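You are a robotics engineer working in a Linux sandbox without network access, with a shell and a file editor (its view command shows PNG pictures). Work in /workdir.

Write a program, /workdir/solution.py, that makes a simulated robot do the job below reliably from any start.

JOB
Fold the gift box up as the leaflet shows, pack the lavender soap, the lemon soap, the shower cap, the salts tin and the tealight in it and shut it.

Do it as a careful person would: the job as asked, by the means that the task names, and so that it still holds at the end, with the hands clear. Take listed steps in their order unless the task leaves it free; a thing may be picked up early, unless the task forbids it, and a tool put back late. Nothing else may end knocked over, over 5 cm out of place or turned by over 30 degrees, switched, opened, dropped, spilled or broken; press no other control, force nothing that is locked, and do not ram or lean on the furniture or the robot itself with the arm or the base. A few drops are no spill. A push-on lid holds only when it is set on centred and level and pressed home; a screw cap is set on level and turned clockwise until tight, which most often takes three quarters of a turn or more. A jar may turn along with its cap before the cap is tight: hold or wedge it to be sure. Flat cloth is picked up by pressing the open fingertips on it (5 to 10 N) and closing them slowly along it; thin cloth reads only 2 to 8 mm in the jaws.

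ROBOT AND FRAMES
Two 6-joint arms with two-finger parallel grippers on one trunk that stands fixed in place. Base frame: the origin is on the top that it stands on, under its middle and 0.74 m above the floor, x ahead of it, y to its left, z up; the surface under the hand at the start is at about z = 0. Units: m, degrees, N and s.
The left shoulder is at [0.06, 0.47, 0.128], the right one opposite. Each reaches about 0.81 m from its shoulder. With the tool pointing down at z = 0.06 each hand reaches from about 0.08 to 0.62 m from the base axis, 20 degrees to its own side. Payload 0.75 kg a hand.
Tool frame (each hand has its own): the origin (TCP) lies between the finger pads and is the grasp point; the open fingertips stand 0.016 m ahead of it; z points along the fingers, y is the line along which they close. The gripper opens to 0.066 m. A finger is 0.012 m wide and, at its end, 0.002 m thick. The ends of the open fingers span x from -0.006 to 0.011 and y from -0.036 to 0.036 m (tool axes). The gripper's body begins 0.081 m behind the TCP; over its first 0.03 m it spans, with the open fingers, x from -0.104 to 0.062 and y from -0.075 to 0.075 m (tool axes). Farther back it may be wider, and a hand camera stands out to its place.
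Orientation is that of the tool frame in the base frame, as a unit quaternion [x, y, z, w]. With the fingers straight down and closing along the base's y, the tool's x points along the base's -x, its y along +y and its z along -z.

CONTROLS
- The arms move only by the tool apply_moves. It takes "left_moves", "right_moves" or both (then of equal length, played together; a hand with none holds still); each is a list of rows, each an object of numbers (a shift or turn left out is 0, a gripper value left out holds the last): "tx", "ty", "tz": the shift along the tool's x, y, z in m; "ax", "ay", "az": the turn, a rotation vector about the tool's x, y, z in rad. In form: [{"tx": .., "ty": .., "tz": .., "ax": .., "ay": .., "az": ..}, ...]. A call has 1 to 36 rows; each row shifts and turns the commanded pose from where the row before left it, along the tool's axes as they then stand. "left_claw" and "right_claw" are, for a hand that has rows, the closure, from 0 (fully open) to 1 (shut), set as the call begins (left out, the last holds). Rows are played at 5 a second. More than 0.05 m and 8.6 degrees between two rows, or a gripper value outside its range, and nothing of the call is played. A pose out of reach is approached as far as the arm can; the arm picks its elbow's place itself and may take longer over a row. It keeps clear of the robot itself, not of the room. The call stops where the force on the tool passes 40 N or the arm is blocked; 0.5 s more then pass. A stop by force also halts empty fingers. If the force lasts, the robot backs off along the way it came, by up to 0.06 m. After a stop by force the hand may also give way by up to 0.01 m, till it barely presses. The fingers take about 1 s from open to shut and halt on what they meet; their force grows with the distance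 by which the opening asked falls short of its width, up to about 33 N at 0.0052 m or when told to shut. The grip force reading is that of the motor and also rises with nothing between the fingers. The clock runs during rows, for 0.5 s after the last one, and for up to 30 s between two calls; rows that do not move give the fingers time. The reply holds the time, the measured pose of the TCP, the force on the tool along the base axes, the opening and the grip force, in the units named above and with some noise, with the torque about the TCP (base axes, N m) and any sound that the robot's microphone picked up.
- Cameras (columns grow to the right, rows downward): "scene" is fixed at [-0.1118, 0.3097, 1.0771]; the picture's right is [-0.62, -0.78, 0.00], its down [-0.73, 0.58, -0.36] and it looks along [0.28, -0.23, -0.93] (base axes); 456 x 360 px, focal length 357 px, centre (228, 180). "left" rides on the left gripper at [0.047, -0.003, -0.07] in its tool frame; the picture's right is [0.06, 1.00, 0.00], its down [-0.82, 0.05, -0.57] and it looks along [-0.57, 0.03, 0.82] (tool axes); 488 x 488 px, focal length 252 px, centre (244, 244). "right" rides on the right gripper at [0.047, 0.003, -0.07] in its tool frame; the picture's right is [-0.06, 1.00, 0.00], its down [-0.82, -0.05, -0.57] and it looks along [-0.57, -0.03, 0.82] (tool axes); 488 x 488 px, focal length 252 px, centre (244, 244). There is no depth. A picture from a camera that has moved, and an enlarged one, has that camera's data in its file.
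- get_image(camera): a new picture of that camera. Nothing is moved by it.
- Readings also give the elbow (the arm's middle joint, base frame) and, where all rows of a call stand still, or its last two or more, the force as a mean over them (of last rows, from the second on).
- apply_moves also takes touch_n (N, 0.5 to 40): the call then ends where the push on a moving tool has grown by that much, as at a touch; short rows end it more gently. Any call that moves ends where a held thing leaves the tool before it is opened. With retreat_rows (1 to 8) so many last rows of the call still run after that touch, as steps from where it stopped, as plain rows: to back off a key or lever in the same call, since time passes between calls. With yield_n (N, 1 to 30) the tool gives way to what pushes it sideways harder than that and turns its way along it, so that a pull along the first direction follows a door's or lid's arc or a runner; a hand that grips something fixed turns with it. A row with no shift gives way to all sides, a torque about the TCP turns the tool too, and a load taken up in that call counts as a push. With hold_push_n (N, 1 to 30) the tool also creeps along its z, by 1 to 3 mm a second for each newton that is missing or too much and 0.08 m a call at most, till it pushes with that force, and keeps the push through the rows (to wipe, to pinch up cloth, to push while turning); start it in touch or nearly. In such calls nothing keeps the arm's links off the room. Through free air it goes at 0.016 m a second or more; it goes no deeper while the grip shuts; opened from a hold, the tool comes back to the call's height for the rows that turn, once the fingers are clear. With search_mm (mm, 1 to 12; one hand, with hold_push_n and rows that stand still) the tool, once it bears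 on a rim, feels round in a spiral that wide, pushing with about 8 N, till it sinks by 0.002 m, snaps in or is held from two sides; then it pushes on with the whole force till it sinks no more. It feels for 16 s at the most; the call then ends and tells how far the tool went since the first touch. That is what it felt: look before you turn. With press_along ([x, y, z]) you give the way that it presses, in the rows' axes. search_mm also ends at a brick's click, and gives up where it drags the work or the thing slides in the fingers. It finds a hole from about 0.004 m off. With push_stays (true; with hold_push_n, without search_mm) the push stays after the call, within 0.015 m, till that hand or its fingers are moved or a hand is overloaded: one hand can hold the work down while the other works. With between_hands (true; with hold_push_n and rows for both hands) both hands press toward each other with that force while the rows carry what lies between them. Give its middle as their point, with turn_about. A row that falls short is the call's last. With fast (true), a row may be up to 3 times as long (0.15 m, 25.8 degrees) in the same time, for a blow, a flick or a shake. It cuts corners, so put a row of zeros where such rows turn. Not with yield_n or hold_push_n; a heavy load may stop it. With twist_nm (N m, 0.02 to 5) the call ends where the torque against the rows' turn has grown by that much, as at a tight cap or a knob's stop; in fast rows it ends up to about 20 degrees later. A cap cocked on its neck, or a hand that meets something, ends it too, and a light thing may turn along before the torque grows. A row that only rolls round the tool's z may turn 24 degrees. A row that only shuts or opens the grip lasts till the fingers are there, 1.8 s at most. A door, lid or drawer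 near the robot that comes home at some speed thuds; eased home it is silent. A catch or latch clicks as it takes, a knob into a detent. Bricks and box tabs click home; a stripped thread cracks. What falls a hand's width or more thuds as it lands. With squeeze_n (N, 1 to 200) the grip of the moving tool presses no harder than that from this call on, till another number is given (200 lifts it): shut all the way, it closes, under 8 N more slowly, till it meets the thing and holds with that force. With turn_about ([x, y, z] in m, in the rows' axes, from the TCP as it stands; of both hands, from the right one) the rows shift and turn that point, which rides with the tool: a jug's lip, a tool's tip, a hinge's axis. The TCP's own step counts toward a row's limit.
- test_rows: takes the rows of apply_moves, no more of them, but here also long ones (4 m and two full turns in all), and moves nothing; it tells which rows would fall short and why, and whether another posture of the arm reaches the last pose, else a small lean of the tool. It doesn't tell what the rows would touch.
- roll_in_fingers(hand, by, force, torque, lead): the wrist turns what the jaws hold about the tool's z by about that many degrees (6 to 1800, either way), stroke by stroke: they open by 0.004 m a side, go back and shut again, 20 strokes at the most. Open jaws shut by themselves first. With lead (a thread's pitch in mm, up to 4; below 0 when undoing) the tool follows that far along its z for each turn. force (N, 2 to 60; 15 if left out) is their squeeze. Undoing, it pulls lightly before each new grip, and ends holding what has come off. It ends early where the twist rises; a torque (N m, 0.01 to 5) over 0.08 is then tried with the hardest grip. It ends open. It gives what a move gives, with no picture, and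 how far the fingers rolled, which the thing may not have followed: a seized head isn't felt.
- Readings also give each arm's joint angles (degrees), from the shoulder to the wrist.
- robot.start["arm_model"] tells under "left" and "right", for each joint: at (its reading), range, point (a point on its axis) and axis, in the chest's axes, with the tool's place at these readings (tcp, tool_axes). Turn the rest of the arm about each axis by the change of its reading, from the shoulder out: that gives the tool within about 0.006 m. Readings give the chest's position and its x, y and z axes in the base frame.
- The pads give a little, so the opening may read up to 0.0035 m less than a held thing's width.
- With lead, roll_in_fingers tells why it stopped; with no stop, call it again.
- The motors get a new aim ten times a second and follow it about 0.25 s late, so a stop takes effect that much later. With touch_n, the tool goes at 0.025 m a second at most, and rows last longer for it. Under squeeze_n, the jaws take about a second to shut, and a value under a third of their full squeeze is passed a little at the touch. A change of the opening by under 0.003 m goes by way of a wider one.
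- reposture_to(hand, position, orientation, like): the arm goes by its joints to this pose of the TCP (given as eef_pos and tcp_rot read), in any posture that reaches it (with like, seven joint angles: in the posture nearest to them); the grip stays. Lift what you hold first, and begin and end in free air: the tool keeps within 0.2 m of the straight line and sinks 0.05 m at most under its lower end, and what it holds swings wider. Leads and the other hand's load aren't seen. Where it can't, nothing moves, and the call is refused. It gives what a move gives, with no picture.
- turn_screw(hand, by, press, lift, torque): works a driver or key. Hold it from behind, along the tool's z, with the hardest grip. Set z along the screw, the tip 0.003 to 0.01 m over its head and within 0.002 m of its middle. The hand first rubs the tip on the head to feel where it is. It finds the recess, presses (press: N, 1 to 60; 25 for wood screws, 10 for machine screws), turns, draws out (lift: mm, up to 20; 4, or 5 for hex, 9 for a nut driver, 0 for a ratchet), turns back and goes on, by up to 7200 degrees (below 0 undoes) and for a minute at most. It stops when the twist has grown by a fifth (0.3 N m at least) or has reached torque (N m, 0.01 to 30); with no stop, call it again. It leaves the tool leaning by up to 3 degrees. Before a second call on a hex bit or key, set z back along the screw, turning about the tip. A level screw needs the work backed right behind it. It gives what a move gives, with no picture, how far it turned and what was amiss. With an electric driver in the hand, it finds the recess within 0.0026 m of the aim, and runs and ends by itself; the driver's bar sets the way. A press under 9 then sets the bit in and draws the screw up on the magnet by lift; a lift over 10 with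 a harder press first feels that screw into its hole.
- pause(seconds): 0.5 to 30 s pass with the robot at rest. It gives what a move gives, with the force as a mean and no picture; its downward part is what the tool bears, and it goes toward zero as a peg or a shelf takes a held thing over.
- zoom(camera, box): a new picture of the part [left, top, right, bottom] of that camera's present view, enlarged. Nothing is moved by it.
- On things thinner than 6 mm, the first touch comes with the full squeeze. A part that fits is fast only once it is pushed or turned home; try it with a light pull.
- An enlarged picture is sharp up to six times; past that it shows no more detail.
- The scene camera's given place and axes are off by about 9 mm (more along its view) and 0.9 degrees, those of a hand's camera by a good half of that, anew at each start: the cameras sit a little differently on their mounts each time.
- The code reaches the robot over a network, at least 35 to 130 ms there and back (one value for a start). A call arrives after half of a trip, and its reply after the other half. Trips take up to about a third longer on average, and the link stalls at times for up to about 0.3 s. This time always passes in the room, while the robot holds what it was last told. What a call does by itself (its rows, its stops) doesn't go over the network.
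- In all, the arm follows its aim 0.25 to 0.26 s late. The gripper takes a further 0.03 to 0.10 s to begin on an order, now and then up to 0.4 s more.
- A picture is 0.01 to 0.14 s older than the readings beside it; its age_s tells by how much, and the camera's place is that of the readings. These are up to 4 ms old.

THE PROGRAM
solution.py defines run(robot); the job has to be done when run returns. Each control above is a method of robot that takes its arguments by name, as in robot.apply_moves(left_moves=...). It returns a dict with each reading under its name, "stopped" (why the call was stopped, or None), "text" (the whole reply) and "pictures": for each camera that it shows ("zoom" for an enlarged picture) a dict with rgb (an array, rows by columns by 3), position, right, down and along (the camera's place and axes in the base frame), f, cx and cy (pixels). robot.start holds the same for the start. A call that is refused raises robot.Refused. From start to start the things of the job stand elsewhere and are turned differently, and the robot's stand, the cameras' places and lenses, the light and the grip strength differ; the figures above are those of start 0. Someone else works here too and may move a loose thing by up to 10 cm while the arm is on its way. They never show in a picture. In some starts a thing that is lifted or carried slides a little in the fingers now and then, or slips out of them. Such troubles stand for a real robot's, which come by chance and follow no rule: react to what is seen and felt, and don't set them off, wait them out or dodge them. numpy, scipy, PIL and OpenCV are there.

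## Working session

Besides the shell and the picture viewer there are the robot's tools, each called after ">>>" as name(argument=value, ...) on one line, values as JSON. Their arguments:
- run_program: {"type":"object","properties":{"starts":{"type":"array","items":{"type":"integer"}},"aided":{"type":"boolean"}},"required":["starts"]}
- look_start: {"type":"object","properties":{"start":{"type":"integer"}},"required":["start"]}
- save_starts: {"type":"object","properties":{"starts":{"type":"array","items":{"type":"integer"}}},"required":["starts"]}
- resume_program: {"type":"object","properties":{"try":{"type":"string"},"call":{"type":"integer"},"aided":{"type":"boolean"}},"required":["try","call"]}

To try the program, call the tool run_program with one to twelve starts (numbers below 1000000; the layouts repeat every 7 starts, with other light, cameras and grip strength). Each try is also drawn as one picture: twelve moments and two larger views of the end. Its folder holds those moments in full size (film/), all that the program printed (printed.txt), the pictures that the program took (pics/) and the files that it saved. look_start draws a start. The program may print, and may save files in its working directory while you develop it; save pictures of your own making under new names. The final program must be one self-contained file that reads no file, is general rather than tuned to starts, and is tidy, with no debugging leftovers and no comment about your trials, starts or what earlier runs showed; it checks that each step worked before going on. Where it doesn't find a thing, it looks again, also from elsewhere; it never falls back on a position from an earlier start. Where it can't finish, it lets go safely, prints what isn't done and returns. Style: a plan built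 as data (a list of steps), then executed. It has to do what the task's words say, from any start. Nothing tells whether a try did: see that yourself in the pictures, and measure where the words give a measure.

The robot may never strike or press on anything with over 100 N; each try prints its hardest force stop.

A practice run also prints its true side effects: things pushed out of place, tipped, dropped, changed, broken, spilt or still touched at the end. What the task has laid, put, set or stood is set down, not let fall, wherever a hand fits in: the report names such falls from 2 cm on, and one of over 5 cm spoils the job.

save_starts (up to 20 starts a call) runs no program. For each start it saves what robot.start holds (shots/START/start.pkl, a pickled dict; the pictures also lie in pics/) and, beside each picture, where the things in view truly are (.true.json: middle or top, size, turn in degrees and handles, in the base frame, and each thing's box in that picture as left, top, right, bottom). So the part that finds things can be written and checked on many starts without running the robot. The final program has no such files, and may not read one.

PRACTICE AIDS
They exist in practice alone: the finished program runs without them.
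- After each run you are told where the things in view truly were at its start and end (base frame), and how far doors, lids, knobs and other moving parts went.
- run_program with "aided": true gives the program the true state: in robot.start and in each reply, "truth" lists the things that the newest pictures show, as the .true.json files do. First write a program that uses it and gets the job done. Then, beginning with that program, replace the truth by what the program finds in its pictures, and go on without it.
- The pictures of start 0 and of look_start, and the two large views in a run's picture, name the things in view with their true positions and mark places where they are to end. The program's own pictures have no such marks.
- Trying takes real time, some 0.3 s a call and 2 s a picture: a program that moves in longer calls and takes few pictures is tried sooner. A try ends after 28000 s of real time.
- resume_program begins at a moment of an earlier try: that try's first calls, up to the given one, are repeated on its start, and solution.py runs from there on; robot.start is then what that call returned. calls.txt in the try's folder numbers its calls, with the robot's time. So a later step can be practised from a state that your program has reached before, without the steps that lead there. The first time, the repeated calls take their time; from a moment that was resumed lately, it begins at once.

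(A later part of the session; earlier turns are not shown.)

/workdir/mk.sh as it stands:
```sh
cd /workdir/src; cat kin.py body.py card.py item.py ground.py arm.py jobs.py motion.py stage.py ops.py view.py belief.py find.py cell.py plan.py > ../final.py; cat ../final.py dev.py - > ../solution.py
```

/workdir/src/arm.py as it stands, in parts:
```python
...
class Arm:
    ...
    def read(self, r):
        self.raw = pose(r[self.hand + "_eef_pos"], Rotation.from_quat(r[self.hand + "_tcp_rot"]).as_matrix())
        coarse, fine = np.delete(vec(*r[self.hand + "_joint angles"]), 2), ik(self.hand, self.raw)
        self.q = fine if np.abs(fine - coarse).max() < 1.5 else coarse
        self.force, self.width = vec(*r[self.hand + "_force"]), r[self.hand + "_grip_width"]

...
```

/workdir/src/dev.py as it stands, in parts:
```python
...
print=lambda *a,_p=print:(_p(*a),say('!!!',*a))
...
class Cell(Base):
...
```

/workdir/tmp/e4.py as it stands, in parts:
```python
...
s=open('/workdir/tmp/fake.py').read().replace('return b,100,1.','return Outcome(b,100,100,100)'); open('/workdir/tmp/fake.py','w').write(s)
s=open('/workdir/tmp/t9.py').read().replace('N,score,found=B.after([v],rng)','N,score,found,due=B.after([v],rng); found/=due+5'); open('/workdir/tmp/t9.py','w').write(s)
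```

```bash
cd /workdir && cat src/stage.py
```

```text
# ---------------------------------------------------------------- moving the items
def grasp_options():
    """Ways to hold an item across its short side, in the item's frame."""
    return Part([Option([aim(vec(0, 0, 0.005 + 0.0055 * sin(abs(lean))), leaning(X, lean), roll * Y)], abs(lean) / 25)
                 for lean in (0, 20, -20) for roll in (1, -1)], [OPEN], 0.075)


GRASPS, UPRIGHT = grasp_options(), slice(2)


def grasp_costs(cell, hand, item, places, width):
    """For each place of an item and each grasp: what it costs this hand among the other things."""
    costs = GRASPS.costs(cell, hand, places, 0.003)
    good = np.isfinite(costs)
    a = hand_balls((places[:, None] @ GRASPS.keys[:, 1])[good], width)
    card = apply(cell.box, card_points(cell.angles))
    card = card[card[:, 2] > 0.008]
    room = np.minimum(gap(a, cell.item_balls(item)), 2 * point_gap(a, card))
    costs[good] += np.where(room > -0.012, 150 * np.maximum(0.006 - room, 0), np.inf)
    astride = (np.abs(apply(np.linalg.inv(places), card)[..., :2]) < vec(item.size[0], width) / 2 + 0.005).all(-1).any(-1)
    return np.where(astride[:, None], np.inf, costs)


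def handiness(cell, hand, item, places):
    """For each place of an item, what it costs this hand to take it from there with upright fingers."""
    stances = places[:, None] @ item.turns
    return grasp_costs(cell, hand, item, stances.reshape(-1, 4, 4), OPEN)[:, UPRIGHT].reshape(len(places), -1).min(1)


def takers(cell, item):
    return [hand for hand in SIGN if np.isfinite(handiness(cell, hand, item, item.pose[None])[0])]


def elbow_room(cell, item, spots):
    """For each spot, how much room an item has there."""
    a = with_radii(spots[:, None] * (1, 1, 0) + 0.01 * Z, np.linalg.norm(item.rim, axis=1).max())
    return np.min([lookup(cell.ground.table, spots) - 0.04, cell.ground.gap(a) - 0.01, gap(a, cell.item_balls(item)),
                   point_gap(a, apply(cell.box, card_points(cell.angles)))]
                  + [post_gap(a, *plinth, 1) for plinth in PLINTHS], 0)


def ways_out(cell, item):
    """Places to which an item that cannot be grasped where it lies can be drawn, and what taking it from there costs."""
    shifts = np.array([length * turn(2, heading) @ X for length in (0.035, 0.06, 0.09) for heading in range(0, 360, 15)])
    rooms = np.array([elbow_room(cell, item, item.pose[:3, 3] + share * shifts) for share in (0, 0.33, 0.66, 1)])
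    places = pose(np.r_[[NONE], shifts[rooms.min(0) > np.minimum(rooms[0], 0) - 0.004]]) @ item.pose
    return places, np.min([handiness(cell, hand, item, places) for hand in SIGN], 0)


def pull(cell, item, places, extra):
    """With shut fingertips on its top, draw an item from the first of some places to the best of them."""
    tips = pressing([item.size[2] * Z])
    card = apply(cell.box, card_points(cell.angles))
    a = hand_balls(places[:, None] @ tips.keys[:, 1], 0)
    clear = np.minimum(gap(a, cell.item_balls(item)), point_gap(a, card)) > 0
    costs = np.array([np.where(clear, tips.costs(cell, hand, places, 0.004), np.inf) for hand in SIGN])
    total = costs[:, :1] + costs + extra[:, None] + 30 * np.linalg.norm(places[:, :3, 3] - item.pose[:3, 3], axis=1)[:, None]
    if not np.isfinite(total.min()):
        raise Trouble("no way to get at the " + item.name)
    h, p, t = np.unravel_index(total.argmin(), total.shape)
    hand, before, tip = list(SIGN)[h], item.pose, tips.keys[t, 1]
    hover, shift = raised(before @ tip, 0.05), places[p, :3, 3] - before[:3, 3]
    cell.travel(hand, hover, 0.045)
    cell.spot(hand, item)
    if close_to(before, item.pose, 0.015, 360) and close_to(hover, cell.arms[hand].aim, 0.02, 5):
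        touch = pose(item.pose[:3, 3], before[:3, :3]) @ tip
        cell.jaws(hand, 0)
        cell.press({hand: touch})
        cell.go(hand, pose(shift) @ touch, 0.006, 2 * unit(shift) - 6 * Z)
        item.pose = pose(shift) @ item.pose
        cell.go(hand, raised(cell.arms[hand].aim, 0.06), 0.02)
        cell.jaws(hand, 0.045)
        cell.spot(hand, item)


def choose_grasp(cell, item, places, extra):
    """The best hand, the item's pose as it is grasped, the grasp, and the place to take it to."""
    starts = item.pose @ item.turns
    best, choice = np.inf, None
    for hand in SIGN:
        picks = grasp_costs(cell, hand, item, starts, OPEN)
        if np.isfinite(picks).any():
            rolls = [ik(hand, T[:, None] @ GRASPS.keys[:, 1])[..., 5] for T in (starts, places)]
            total = (picks[:, None] + grasp_costs(cell, hand, item, places, item.size[1] + 0.01) + extra[:, None]
                     + np.abs(rolls[0][:, None] - rolls[1]) / 600 + np.abs(rolls[0] - cell.arms[hand].q[5])[:, None] / 600)
            s, p, g = np.unravel_index(total.argmin(), total.shape)
            if total[s, p, g] < best:
                best, choice = total[s, p, g], (hand, starts[s], GRASPS.keys[g, 1], places[p])
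    if choice is None:
        raise Trouble("no way to take the " + item.name)
    return choice


def grips(cell, hand, item):
    return abs(cell.arms[hand].width - item.size[1]) < 0.007


def set_down(cell, hand, item, place, grasp):
    goal = place @ grasp
    cell.poise({hand: goal}, 0.025, carrying=True)
    cell.go(hand, goal, 0.005, -1.5 * Z, carrying=True)
    cell.jaws(hand, item.size[1] + 0.01)
    item.pose = place
    cell.go(hand, raised(goal, 0.065), 0.02)


def carry(cell, item, places, extra, boxed=False):
    """Take an item to the best of some places and set it down there; if that fails, put it back or find it again."""
    cell.let_up()
    for _ in range(6):
        if not takers(cell, item):
            pull(cell, item, *ways_out(cell, item))
            continue
        hand, start, grasp, place = choose_grasp(cell, item, places, extra)
        hover, box = raised(start @ grasp, 0.06), cell.box
        cell.travel(hand, hover, OPEN)
        cell.spot(hand, item)
        start = pose(item.pose[:3, 3], (start if item.round else item.pose)[:3, :3])
        if close_to(hover, raised(start @ grasp, 0.06), 0.02, 20) and close_to(hover, cell.arms[hand].aim, 0.02, 5):
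            break
    else:
        raise Trouble("the %s does not stay put" % item.name)
    cell.poise({hand: start @ grasp}, 0.03)
    cell.go(hand, start @ grasp, 0.01)
    cell.jaws(hand, 0, 6, squeeze_n=16)
    try:
        if not grips(cell, hand, item):
            raise Trouble("the %s is not in the fingers" % item.name)
        cell.travel(hand, raised(place @ grasp, 0.065), load=item)
        if not grips(cell, hand, item):
            raise Trouble("the %s has slipped out" % item.name)
        grasp = cell.grasp_seen(hand, item, grasp)
        if boxed and not close_to(box, cell.box, 0.025, 8):
            raise Moved("the box has moved")
        set_down(cell, hand, item, cell.box @ np.linalg.inv(box) @ place if boxed else place, grasp)
    except Trouble:
        cell.jaws(hand, 0)
        if grips(cell, hand, item):
            cell.travel(hand, raised(start @ grasp, 0.065), load=item)
            set_down(cell, hand, item, start, grasp)
        else:
            item.pose = pose(cell.arms[hand].pose[:3, 3] * (1, 1, 0))
            cell.jaws(hand, OPEN)
            cell.back_off()
            cell.search(item)
        raise
    cell.spot(hand, item)


def park(cell, item, busy, box):
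    """Set an item aside, off the busy balls and well off the line along which the box gets slid."""
    spots = np.c_[GRID[::4, ::4].reshape(-1, 2), np.zeros(GRID[::4, ::4, 0].size)]
    spots = spots[np.minimum(elbow_room(cell, item, spots), gap(with_radii(spots[:, None], 0.04), busy)) > 0.025]
    x, y, _ = apply(np.linalg.inv(box), spots).T
    extra = (20 * np.maximum(0.28 - np.hypot(x, y - np.clip(y, -0.2, 0.5)), 0)
             + 3 * np.linalg.norm(spots - item.pose[:3, 3], axis=1) + 6 * np.maximum(0.05 - spots[:, 0], 0)
             + 0.3 * cell.setbacks * cell.chance.random(len(spots)))
    best = np.argsort(extra)[:150]
    places = pose(spots[best, None], turn(2, np.arange(0, 180, 45))).reshape(-1, 4, 4)
    carry(cell, item, places, np.repeat(extra[best], 4))


def clear_way(cell, busy, box):
    """Set aside the items that are in the way of these balls; tell whether there were any."""
    found = [item for item in cell.items.values() if not cell.holds(item) and gap(item.balls, busy) < 0.012]
    for item in sorted(found, key=lambda item: -np.linalg.norm(item.pose[:3, 3] - box[:3, 3])):
        park(cell, item, busy, box)
    return bool(found)


class Packing:
    """The job of putting an item in its place in the box, with a hand that can take it from where it lies."""

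    def __init__(self, cell, load):
        self.item, self.card = cell.items[load.name], thinned(card_points(cell.angles))
        self.hands = takers(cell, self.item)
        self.room = 0 if self.hands or cell.holds(self.item) else 0.14
        self.hands = self.hands or [min(SIGN, key=lambda hand: np.linalg.norm(SHOULDER[hand] - self.item.pose[:3, 3]))]

    def solve(self, cell, boxes, slack=0.0):
        costs = [GRASPS.costs(cell, hand, boxes @ self.item.slot, slack)[:, UPRIGHT].min(1) for hand in self.hands]
        crowding = self.room - cdist(apply(np.linalg.inv(boxes), self.item.pose[:3, 3])[:, :2], self.card[:, :2]).min(1)
        return cell.ground.card_cost(boxes, self.card, slack) + np.min(costs, 0) + 100 * np.maximum(crowding, 0), [None] * len(boxes)

    def prepare(self, cell, choice):
        return cell


def pack(cell, load):
    """Set an item in its place, midway between its neighbours; one that lies amiss in the box may have to be drawn there."""
    item = cell.items[load.name]
    item.packings += 1
    if cell.holds(item) and not takers(cell, item):
        place = pose((cell.box @ item.slot)[:3, 3], item.pose[:3, :3])
        pull(cell, item, np.array([item.pose, place]), vec(np.inf, 0))
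        return
    shifts = np.arange(-0.006, 0.007, 0.0015)
    places = cell.box @ pose(shifts[:, None] * X) @ item.slot
    crowding = np.maximum(0.012 - gap(item.balls_at(places), cell.item_balls(item)), 0)
    places = places[np.argmin(crowding + 0.3 * np.abs(shifts))] @ pose(R=turn(2, np.arange(0, 360, 90 if item.round else 180)))
    carry(cell, item, places, np.zeros(len(places)), True)


# ---------------------------------------------------------------- moving the box
class Stations:
    """Poses that the box can be slid to, the easiest first, by ways that keep well off other things."""

    def __init__(self, cell):
        yaw, card = yaw_of(cell.box), thinned(np.r_[card_points(cell.angles), COVER["floor"] + 0.02 * Z])
        headings = 180 * round(yaw / 180) + np.arange(-45, 46, 7.5) if cell.lying else [yaw]
        grid = np.stack(np.meshgrid(np.arange(0.056, 0.42, 0.012), np.arange(-0.3, 0.301, 0.025), headings), -1)
        self.places = np.r_[[(*cell.box[:2, 3], yaw)], grid.reshape(-1, 3)]
        risk = cell.ground.card_cost(flat(*self.places.T), card, 0.12, 0.018)
        i, j = cKDTree(self.places / (0.012, 0.025, 7.5)).query_pairs(2.3, output_type="ndarray").T
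        toll = np.linalg.norm((self.places[i] - self.places[j]) / (1, 1, 250), axis=1) * (8 + 8 * (risk[i] ** 2 + risk[j] ** 2))
        effort, self.before = dijkstra(sparse.csr_matrix((toll + 1e-6, (i, j)), (len(risk),) * 2), False, 0, True)
        self.order = np.argsort(effort)[1:np.isfinite(effort).sum()]
        self.boxes, self.effort = flat(*self.places[self.order].T), effort[self.order]

    def way(self, k):
        """The box's poses on the way to one of them."""
        stops = [self.order[k]]
        while stops[0]:
            stops.insert(0, self.before[stops[0]])
        boxes = flat(*self.places[stops].T)
        return np.array([T for a, b in zip(boxes, boxes[1:]) for T in blend(a, b, 0.013, 2.6)])


DRAG_ROWS = {"floor": (0, -0.035, 0.045, -0.06), "back": (0.122,), "lid": (0.23, 0.19, 0.27)}


@functools.lru_cache(None)
def drag_options(panel):
    return pressing([(x, y, CARD) for y in DRAG_ROWS[panel] for x in (0, 0.055, -0.055)])


def standing(cell):
    """Points, in the box frame, on what stands in the way of fingers that slide the box."""
    card = card_points(cell.angles | ({"back": 0, "lid": 0} if cell.lying else {}))
    return np.r_[card[card[:, 2] > 0.008], cell.contents()]


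def choose_drag(cell, way):
    """Fingertips that lead the box as far along the way as can be.

    One can shift it, it takes two to turn it; where they can, they keep out of a box that has things in it."""
    boxes, card = np.r_[cell.box[None], way], standing(cell)

    @functools.lru_cache(None)
    def costs(hand, panel):
        part = drag_options(panel)
        room = point_gap(part.balls, card).min(1)
        return np.maximum.accumulate(part.costs(cell, hand, boxes, 0.002)) + np.where(room > 0.004, 80 * np.maximum(0.025 - room, 0), np.inf)

    def offers(team, end):
        """The team's best options (cost, picks), without those in which its hands would be in each other's way."""
        tables = [costs(*member)[end] + 1 for member in team]
        best = [np.argsort(table)[:120] for table in tables]
        total = sum(np.ix_(*[table[k] for table, k in zip(tables, best)]))
        if len(team) > 1:
            a, b = (drag_options(panel).balls[k, 1] for (_, panel), k in zip(team, best))
            total[np.array([gap(b, one) for one in a]) < 0.016] = np.inf
        return [(total[at], [(hand, drag_options(panel), k[i]) for (hand, panel), k, i in zip(team, best, at)])
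                for at in zip(*np.unravel_index(np.argsort(total, None)[:12], total.shape)) if np.isfinite(total[at])]
    outside, astride = ([[(hand, panel), (OTHER[hand], "lid")] for hand in SIGN if cell.lying] for panel in ("back", "floor"))
    singles = [[(hand, "floor")] for hand in SIGN if abs(yaw_of(np.linalg.inv(cell.box) @ way[-1])) < 2]
    choices = [outside] * bool(len(cell.contents())) + [singles + astride + outside]
    for teams, end in itertools.product(choices, range(len(way), 0, -1)):
        for _, picks in sorted((offer for team in teams for offer in offers(team, end)), key=lambda offer: offer[0]):
            if len(picks) == 1 or all(gap(*[part.arm(cell, hand, box, k) for hand, part, k in picks]) > 0.012 for box in boxes[:end + 1:3]):
                return way[:end], {hand: part.keys[k, 1] for hand, part, k in picks}
    raise Trouble("no way to slide the box")


def drag(cell, hands, way):
    """Lead the box along a stretch of its way with the fingertips that stand on it."""
    before = cell.box
    tips = {hand: np.linalg.inv(before) @ cell.arms[hand].aim for hand in hands}
    shifts = {hand: (way[-1] @ T - before @ T)[:3, 3] for hand, T in tips.items()}
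    longest = max(map(np.linalg.norm, shifts.values())) + 1e-4
    pushes = {}
    for hand, shift in shifts.items():
        cell.arms[hand].bear(-0.004, 0.0007)
        outward = unit(cell.arms[hand].pose[:3, 3] - SHOULDER[hand]) @ shift
        down = max(np.linalg.norm(shift) - 0.25 * outward, 0.5 * longest)
        pushes[hand] = (12 if len(cell.contents()) else 9) * (0.6 * shift - down * Z) / longest
    steps = [T for a, b in zip([before, *way], way) for T in blend(a, b, 0.007, 1.3)]
    cell.slid(way[-1])
    cell.play({hand: [box @ T for box in [before, before] + steps] for hand, T in tips.items()}, pushes)


def slide(cell, way):
    """Slide the box along the way, or as far as it goes without setting the fingertips anew; look between the stretches."""
    way, tips = choose_drag(cell, way)
    start, card = cell.box, thinned(card_points(cell.angles))
    boxes = np.r_[start[None], way]
    busy = [with_radii(apply(boxes[min(2, len(way)):], card), 0.008)] + [hand_balls(boxes @ T, 0) for T in tips.values()]
    clear_way(cell, np.concatenate([a.reshape(-1, 4) for a in busy]), way[-1])
    slope = np.tan(np.radians(cell.angles["back"]))
    cell.bring({hand: (cell.box @ raised(T, 0.035 + slope * max(T[1, 3] - HY, 0)), 0) for hand, T in tips.items()})
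    cell.confirm(next(iter(tips)), start)
    cell.press({hand: cell.box @ T for hand, T in tips.items()})

    def slipped(hand):
        before, now = point_gap(hand_balls(np.array([tips[hand], np.linalg.inv(cell.box) @ cell.arms[hand].pose]), 0), standing(cell))
        return now < min(before - 0.005, 0.014)
    try:
        for k, stretch in enumerate(np.array_split(way, len(way) // 5 + 1) + [way[-1:]]):
            if k:
                cell.look("scene")
                arrived = close_to(cell.box, way[-1], 0.007, 2 if len(tips) > 1 else 360)
                if arrived or any(map(slipped, tips)) or not close_to(cell.box, stretch[0], 0.035, 10):
                    break
            drag(cell, tips, stretch if len(tips) > 1 else pose(stretch[:, :3, 3], cell.box[:3, :3]))
        cell.let_up()
    except Trouble:
        cell.back_off()
    cell.look(next(iter(tips)), True)


def best_station(cell, jobs):
    """A way to a pose of the box that suits the first job that can be done at all, and if possible the others."""
    stations = Stations(cell)
    boxes, effort = stations.boxes, stations.effort
    for job in jobs.values():
        costs = np.full(len(boxes), np.inf)
        for k in range(0, len(boxes), 150):
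            if np.sort(costs)[7] < effort[k] + 0.3:
                break
            costs[k:k + 150] = job.solve(cell, boxes[k:k + 150])[0] + effort[k:k + 150]
        best = np.argsort(costs)[:min(40, np.isfinite(costs).sum())]
        if len(best):
            later = sum(0.5 * np.minimum(other.solve(cell, boxes[best])[0], 3)
                        for other in jobs.values() if other is not job)
            return stations.way(best[np.argmin(costs[best] + later)])
    raise Trouble("no place for the box from which to go on")


def stage(cell, step):
    """Choose a part of a step, and see to it that the box lies right for it and that no item is in the way."""
    for slides in range(8):
        jobs = step.order(cell, step.parts)
        patience = slides + max(cell.setbacks - 4, 0) + 3 * (step.order is in_turn and step.parts[0] not in jobs)
        solved = {part: job.solve(cell, cell.box[None], 0.004 if patience else 0.001) for part, job in jobs.items()}
        if not solved:
            raise Trouble("it seems done already")
        part = min(solved, key=lambda part: solved[part][0][0])
        (cost,), (choice,) = solved[part]
        if cost < 3 - min(cell.setbacks, 2) + 2 * patience:
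            return part, jobs[part].prepare(cell, choice)
        slide(cell, best_station(cell, jobs))
    raise Trouble("the box does not come to lie right")
```

```bash
cd /workdir && cat src/arm.py src/body.py && sed -n 1,110p src/belief.py
```

```text
# ---------------------------------------------------------------- the arms
ROW = ("tx", "ty", "tz", "ax", "ay", "az")


class Trouble(Exception):
    """A step cannot go on as planned."""


class Moved(Trouble):
    """A thing no longer lies where a move was planned for."""


class Short(Trouble):
    """An arm did not reach a pose."""


class Arm:
    """One arm: turns true tool poses into rows, allowing for joint offsets, sag and friction."""

    def __init__(self, hand, reading):
        self.hand = hand
        self.offset, self.bias, self.push = np.zeros(6), np.zeros(6), np.zeros(3)
        self.rise, self.sag = 0.0, 0.0
        self.read(reading)
        self.command, self.goal = self.raw, self.q

    def read(self, r):
        self.raw = pose(r[self.hand + "_eef_pos"], Rotation.from_quat(r[self.hand + "_tcp_rot"]).as_matrix())
        coarse, fine = np.delete(vec(*r[self.hand + "_joint angles"]), 2), ik(self.hand, self.raw)
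        self.q = fine if np.abs(fine - coarse).max() < 1.5 else coarse
        self.force, self.width = vec(*r[self.hand + "_force"]), r[self.hand + "_grip_width"]

    @property
    def pose(self):
        return fk(self.hand, self.q + self.offset)

    @property
    def aim(self):
        return fk(self.hand, self.goal + self.offset)

    @property
    def balls(self):
        return balls(self.hand, self.q + self.offset, self.width)

    def felt(self, q, width):
        """Balls that cover the arm where the robot's own guard, which goes by the readings, takes it to be."""
        return balls(self.hand, q - self.offset, width)

    def lag(self, q, way):
        """Where the joints come to rest relative to their command when they arrive moving that way."""
        points, axes, T = chain(self.hand, q)
        masses = ((0.8, 0.2 * points[1] + 0.8 * points[2]), (0.8, (points[2] + points[3]) / 2),
                  (0.9, points[3] + T[:3, :3] @ vec(-0.02, 0, 0.09)))
        load = sum(axes[1] @ np.cross(c - points[1], -9.8 * m * Z) for m, c in masses)
        friction = vec(0.17, 0.6 + 0.08 * load, 0.55, 0.15, 0.3, 0.22)
        return self.bias + vec(0, 0.2 * load - 0.5, 0, 0, 0, 0) - way * friction

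    def eased(self, path):
        """The path with its last stretch slowed down, so that the soft joints do not swing past its end."""
        a, b = ik(self.hand, ([self.aim] + path)[-2]), ik(self.hand, path[-1])
        if np.abs(b - a)[:3].max() < 1.2:
            return path
        return path[:-1] + [fk(self.hand, a + share * (b - a)) for share in (0.55, 0.85)] + path[-1:]

    def rows(self, path, push):
        """For each pose of the path, and two more to settle, the rows that lead there; push is a force to exert."""
        q, commands, way = self.q, [], np.zeros(6)
        self.push, before = push, self.push
        for k, T in enumerate(path):
            new = ik(self.hand, T) - self.offset
            way = np.clip((new - q) / 0.12, -1, 1) if np.abs(new - q).max() > 1e-6 else way
            q = new
            points, axes, _ = chain(self.hand, q)
            force = push if k else (push + before) / 2
            give = np.cross(axes, T[:3, 3] - points) @ force / STIFFNESS
            commands.append(fk(self.hand, q + give - self.lag(q, way)))
        give = np.cross(axes, T[:3, 3] - points) @ push / STIFFNESS
        commands += [fk(self.hand, q + give - self.lag(q, share * way)) for share in (1, 0.4)]
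        self.goal = q
        groups = []
        for command in commands:
            groups.append([])
            for T in blend(self.command, raised(command, self.rise + self.sag), 0.048, 8.3):
                step = np.linalg.inv(self.command) @ T
                groups[-1].append(dict(zip(ROW, map(float, np.r_[step[:3, 3], logm(step[:3, :3])]))))
                self.command = T
        return groups

    def trim(self):
        """Make up for the height by which the hand, standing on nothing firm, has missed its aim."""
        self.sag = np.clip(self.sag + self.rise - (self.pose - self.aim)[2, 3], -0.012, 0.008)

    def bear(self, least=0.0, deeper=0.0):
        """The fingertips stand on something firm: take the height at which they do for the one they were sent to."""
        points, axes, T = chain(self.hand, self.q)
        give = (np.cross(axes, T[:3, 3] - points)[:, 2] ** 2 @ np.radians(1 / STIFFNESS)) * max(self.force[2] - 20, 0)
        self.rise = np.clip((self.pose - self.aim)[2, 3] + min(give, 0.002) - deeper, least, 0.005)

    def learn(self):
        """After a move through free air: take in how far the arm fell short."""
        miss = self.q - self.goal
        if np.abs(miss).max() > 2.5:
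            self.command = fk(self.hand, self.q - self.lag(self.q, 0))
        else:
            self.bias += 0.5 * np.clip(miss, -1, 1)

    def halt(self):
        self.command, self.goal, self.push = self.raw, self.q, np.zeros(3)


# ---------------------------------------------------------------- clearance
FINGER = np.array([(0.002, 0.002, 0.011, 0.006), (0, 0.006, -0.004, 0.010), (-0.003, 0.011, -0.026, 0.016),
                   (-0.016, 0.016, -0.055, 0.016), (0.016, 0.016, -0.058, 0.016)])
PALM = np.array([(0, 0.045, -0.112, 0.034), (0, -0.045, -0.112, 0.034), (0, 0, -0.118, 0.04),
                 (-0.072, 0, -0.11, 0.035), (0.047, 0, -0.078, 0.02), (0, 0, -0.16, 0.042), (0, 0, -0.2, 0.045)])
FINGERS, HAND = 2 * len(FINGER), 2 * len(FINGER) + len(PALM)
MAST_FOOT, MAST_LEAN = vec(0.033, 0, 0), vec(-0.33, 0, 1)
PLINTHS = [((0, 0), 0.055)] + [(SHOULDER[hand][:2], 0.11) for hand in SIGN]


def with_radii(centres, radii):
    return np.concatenate([centres, np.broadcast_to(np.reshape(radii, (-1, 1)), centres.shape[:-1] + (1,))], -1)


def hand_balls(T, width):
    """Balls (x, y, z, radius) that cover a hand: the fingers first, then the palm."""
    local = np.r_[FINGER, FINGER * (1, -1, 1, 1), PALM]
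    spread = np.r_[[Y] * len(FINGER), [-Y] * len(FINGER), 0 * PALM[:, :3]] * np.asarray(width)[..., None, None] / 2
    return with_radii(apply(T, local[:, :3] + spread), local[:, 3])


def balls(hand, q, width):
    """Balls that cover a whole arm."""
    points, _, T = chain(hand, q)
    shoulder, elbow, wrist = (points[..., None, k, :] for k in (1, 2, 3))
    return np.concatenate([hand_balls(T, width),
                           with_radii(wrist + np.linspace(0.2, 1, 5)[:, None] * (elbow - wrist), 0.042),
                           with_radii(elbow + np.linspace(0.25, 0.75, 3)[:, None] * (shoulder - elbow), 0.05)], -2)


def gap(a, b):
    """For each set of balls in a, the least distance to the balls b."""
    if not len(b):
        return np.ones(a.shape[:-2])
    apart = (cdist(a.reshape(-1, 4)[:, :3], b[:, :3]) - b[:, 3]).min(1)
    return (apart.reshape(a.shape[:-1]) - a[..., 3]).min(-1)


def point_gap(a, points):
    """For each set of balls, the least distance to some points, up to 5 cm."""
    if not len(points):
        return np.ones(a.shape[:-2])
    return (np.minimum(cKDTree(points).query(a[..., :3], distance_upper_bound=0.1)[0], 0.1) - a[..., 3]).min(-1)


def post_gap(a, xy, radius, top):
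    """For each set of balls, the least distance to an upright cylinder."""
    out, up = np.hypot(a[..., 0] - xy[0], a[..., 1] - xy[1]) - radius, a[..., 2] - top
    return (np.where((out > 0) & (up > 0), np.hypot(out, up), np.maximum(out, up)) - a[..., 3]).min(-1)


def mast_gap(a, radius):
    """For each set of balls, the least distance to the leaning mast of the scene camera."""
    off = a[..., :3] - MAST_FOOT - a[..., 2:3] * MAST_LEAN
    return (np.hypot(0.95 * off[..., 0], off[..., 1]) - radius - a[..., 3]).min(-1)


def table_gap(a):
    return (a[..., 2] - a[..., 3]).min(-1)


def joint_room(q):
    """Room left to the joint limits (a degree counts as 2 mm), and till the wrist is over the shoulder."""
    wrist = 0.06 * cos(q[..., 1]) + 0.3 * sin(q[..., 1]) + 0.3 * sin(q[..., 1] + q[..., 2])
    return np.minimum(0.002 * np.minimum(q - LOW, HIGH - q).min(-1), wrist - 0.07)


def own_gap(hand, q, a):
    """Room left to the joint limits, the arm's base and the mast."""
    base = SHOULDER[hand][:2]
    return np.min([joint_room(q), mast_gap(a, 0.029), post_gap(a, (0, 0), 0.06, 0.068),
                   post_gap(a[..., :HAND, :], base, 0.12, 0.082), post_gap(a[..., :HAND, :], base, 0.08, 0.18)], 0)


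# ---------------------------------------------------------------- what is believed, and how surely
BOX, FOLDS = np.arange(3), 3 + np.arange(len(HINGES))
MOUNT = {camera: 17 + 6 * k + np.arange(6) for k, camera in enumerate(("left", "right", "scene"))}
OFFSET = {hand: 35 + 12 * k + np.arange(6) for k, hand in enumerate(SIGN)}
SWAY = {hand: OFFSET[hand] + 6 for hand in SIGN}
SWAYING = vec(0.06, 0.12, 0.12, 0.15, 0.2, 0.2)
FOLD = dict(zip(HINGES, FOLDS))
SURE, LOOSE = 3.8, 7  # degrees of doubt under which a fold is known, and over which it may be anywhere


def twists(points, axes):
    """The twists of turns by one degree about these axes."""
    return np.radians(np.c_[axes, np.cross(points, axes)])


def shifts(directions):
    return np.c_[0 * directions, directions]


def finger_edges(width):
    """Points on the fingertips' outline as a hand's camera sees it, in the tool frame, and their directions."""
    lines = [((0.0087, 0.0004, 0), -X, (0.002, 0.008, 5)), ((-0.0013, 0.0004, 0), vec(-0.341, 0.09, -1), (0.003, 0.035, 10)),
             ((0.0087, 0.0021, 0), vec(-0.203, -0.431, 1), (-0.003, -0.028, 10))]
    edges = np.array([(vec(0, width / 2, 0.0156) + corner + t * way, way) for corner, way, span in lines for t in np.linspace(*span)])
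    return np.r_[edges[:, 0], edges[:, 0] * (1, -1, 1)], np.r_[-edges[:, 1], edges[:, 1] * (1, -1, 1)]


class Outcome(collections.namedtuple("Outcome", "belief score found due")):
    @property
    def good(self):
        return self.found > 0.7 * self.due + 3


class Belief:
    """A Kalman filter over the box's pose, the folds, the cameras' mounts and the errors of the joints."""

    def __init__(self, start):
        self.x, spread = np.zeros(59), np.zeros(59)
        spread[BOX], spread[FOLDS], spread[MOUNT["scene"]] = (0.03, 0.03, 4), 0.1, [0.008, 0.008, 0.014] + [0.9] * 3
        self.mounts, self.last, self.former, self.locked = {}, {}, np.zeros(59), np.zeros(59, bool)
        for hand in SIGN:
            spread[MOUNT[hand]], spread[OFFSET[hand]], spread[SWAY[hand]] = [0.004, 0.004, 0.006] + [0.35] * 3, (1.3, 0.7, 0.7, 3, 1.6, 2.5), SWAYING
            tool = pose(start[hand + "_eef_pos"], Rotation.from_quat(start[hand + "_tcp_rot"]).as_matrix())
            self.mounts[hand], self.last[hand] = np.linalg.inv(tool) @ camera_pose(start["pictures"][hand]), ik(hand, tool)
        self.P = np.diag(spread ** 2)

    def view(self, camera, picture):
        view = View(camera, picture)
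        view.given = view.pose
        if camera in SIGN:
            view.q = ik(camera, view.given @ np.linalg.inv(self.mounts[camera]))
        self.aim(view, self.x)
        return view

    def tool(self, view, x):
        return fk(view.camera, view.q + x[OFFSET[view.camera]] + x[SWAY[view.camera]])

    def aim(self, view, x):
        """Put a view's camera where it truly is; returns what moves it, and by which twists."""
        mount, hand = x[MOUNT[view.camera]], view.camera
        place, index, moves = view.given, MOUNT[view.camera], np.zeros((0, 6))
        if hand in SIGN:
            points, axes, tool = chain(hand, view.q + x[OFFSET[hand]] + x[SWAY[hand]])
            place, index = tool @ self.mounts[hand], np.r_[index, OFFSET[hand], SWAY[hand]]
            moves = np.tile(twists(points, axes), (2, 1))
        view.pose = place @ pose(mount[:3], expm(np.radians(mount[3:])))
        return index, np.r_[shifts(place[:3, :3].T), twists(view.pose[:3, 3], place[:3, :3].T), moves]

    @property
    def doubt(self):
        return np.sqrt(np.diag(self.P))

    @property
    def widest(self):
        """No crease stays bent farther than this, and the lid does not shut by itself."""
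        return vec(*[{"side": 145, "lid": max(72, self.x[FOLD["lid"]] + 12)}.get(name[:4], 120) for name in HINGES])

    def set(self, index, mean, spread):
        """Forget what was believed of some values."""
        self.former[index] = np.where(self.doubt[index] < LOOSE, self.x[index], self.former[index])
        self.P[index], self.P[:, index] = 0, 0
        self.x[index], self.P[index, index] = mean, np.square(spread)

    def blur(self, index, spread):
        self.P[index, index] += np.square(spread)

    def loosen(self, index, spread):
        """Doubt some values by at least this much."""
        self.P[index, index] = np.maximum(self.P[index, index], np.square(spread) * ~self.locked[index])

    def move(self, hand, q):
        """The part of the joints' errors that depends on the posture fades as the arm moves on."""
        kept, index = 0.95 * np.exp(-np.linalg.norm(q - self.last[hand]) / 40), SWAY[hand]
        self.x[index] *= kept
        self.P[index] *= kept
        self.P[:, index] *= kept
        self.blur(index, SWAYING * np.sqrt(1 - kept ** 2))
        self.last[hand] = q

    def places(self, x):
        return flat(*x[BOX]) @ np.array(list(frames(dict(zip(HINGES, x[FOLDS]))).values()))

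    def edges(self, view, x, rims):
        """Where pieces of the card's edges lie in a view, their normals, and how each value moves them."""
        places = self.places(x)
        index, moves = self.aim(view, x)
        points, directions = rim_points(places, rims)
        uv, normals = view.normals(points, directions)
```

```bash
cd /workdir && cp -r src old/src_090 && cat >> src/dev.py <<'EOF'
_shoot=Cell.shoot
def shoot(s,cam):
    v=_shoot(s,cam); pickle.dump((v.screens,v.width),open('scr%d.pkl'%s.robot.n,'wb')); return v
Cell.shoot=shoot
_init=Cell.__init__
def init(s,robot): pickle.dump(robot.start,open('start.pkl','wb')); _init(s,robot)
Cell.__init__=init
class Enough(BaseException): pass
CAP=[1100,99]
_review=Cell.review
def review(s):
    if s.robot.n>CAP[0] or open('log.txt').read().count('!!!')>=CAP[1]: raise Enough
    _review(s)
Cell.review=review
_run2=run
def run(robot):
    try: _run2(robot)
    except Enough: print('DEV CAP')
EOF
sh mk.sh <<'EOF'
CAP[0]=0
EOF
python3 -c "import solution"
```

```text
(no output)
```

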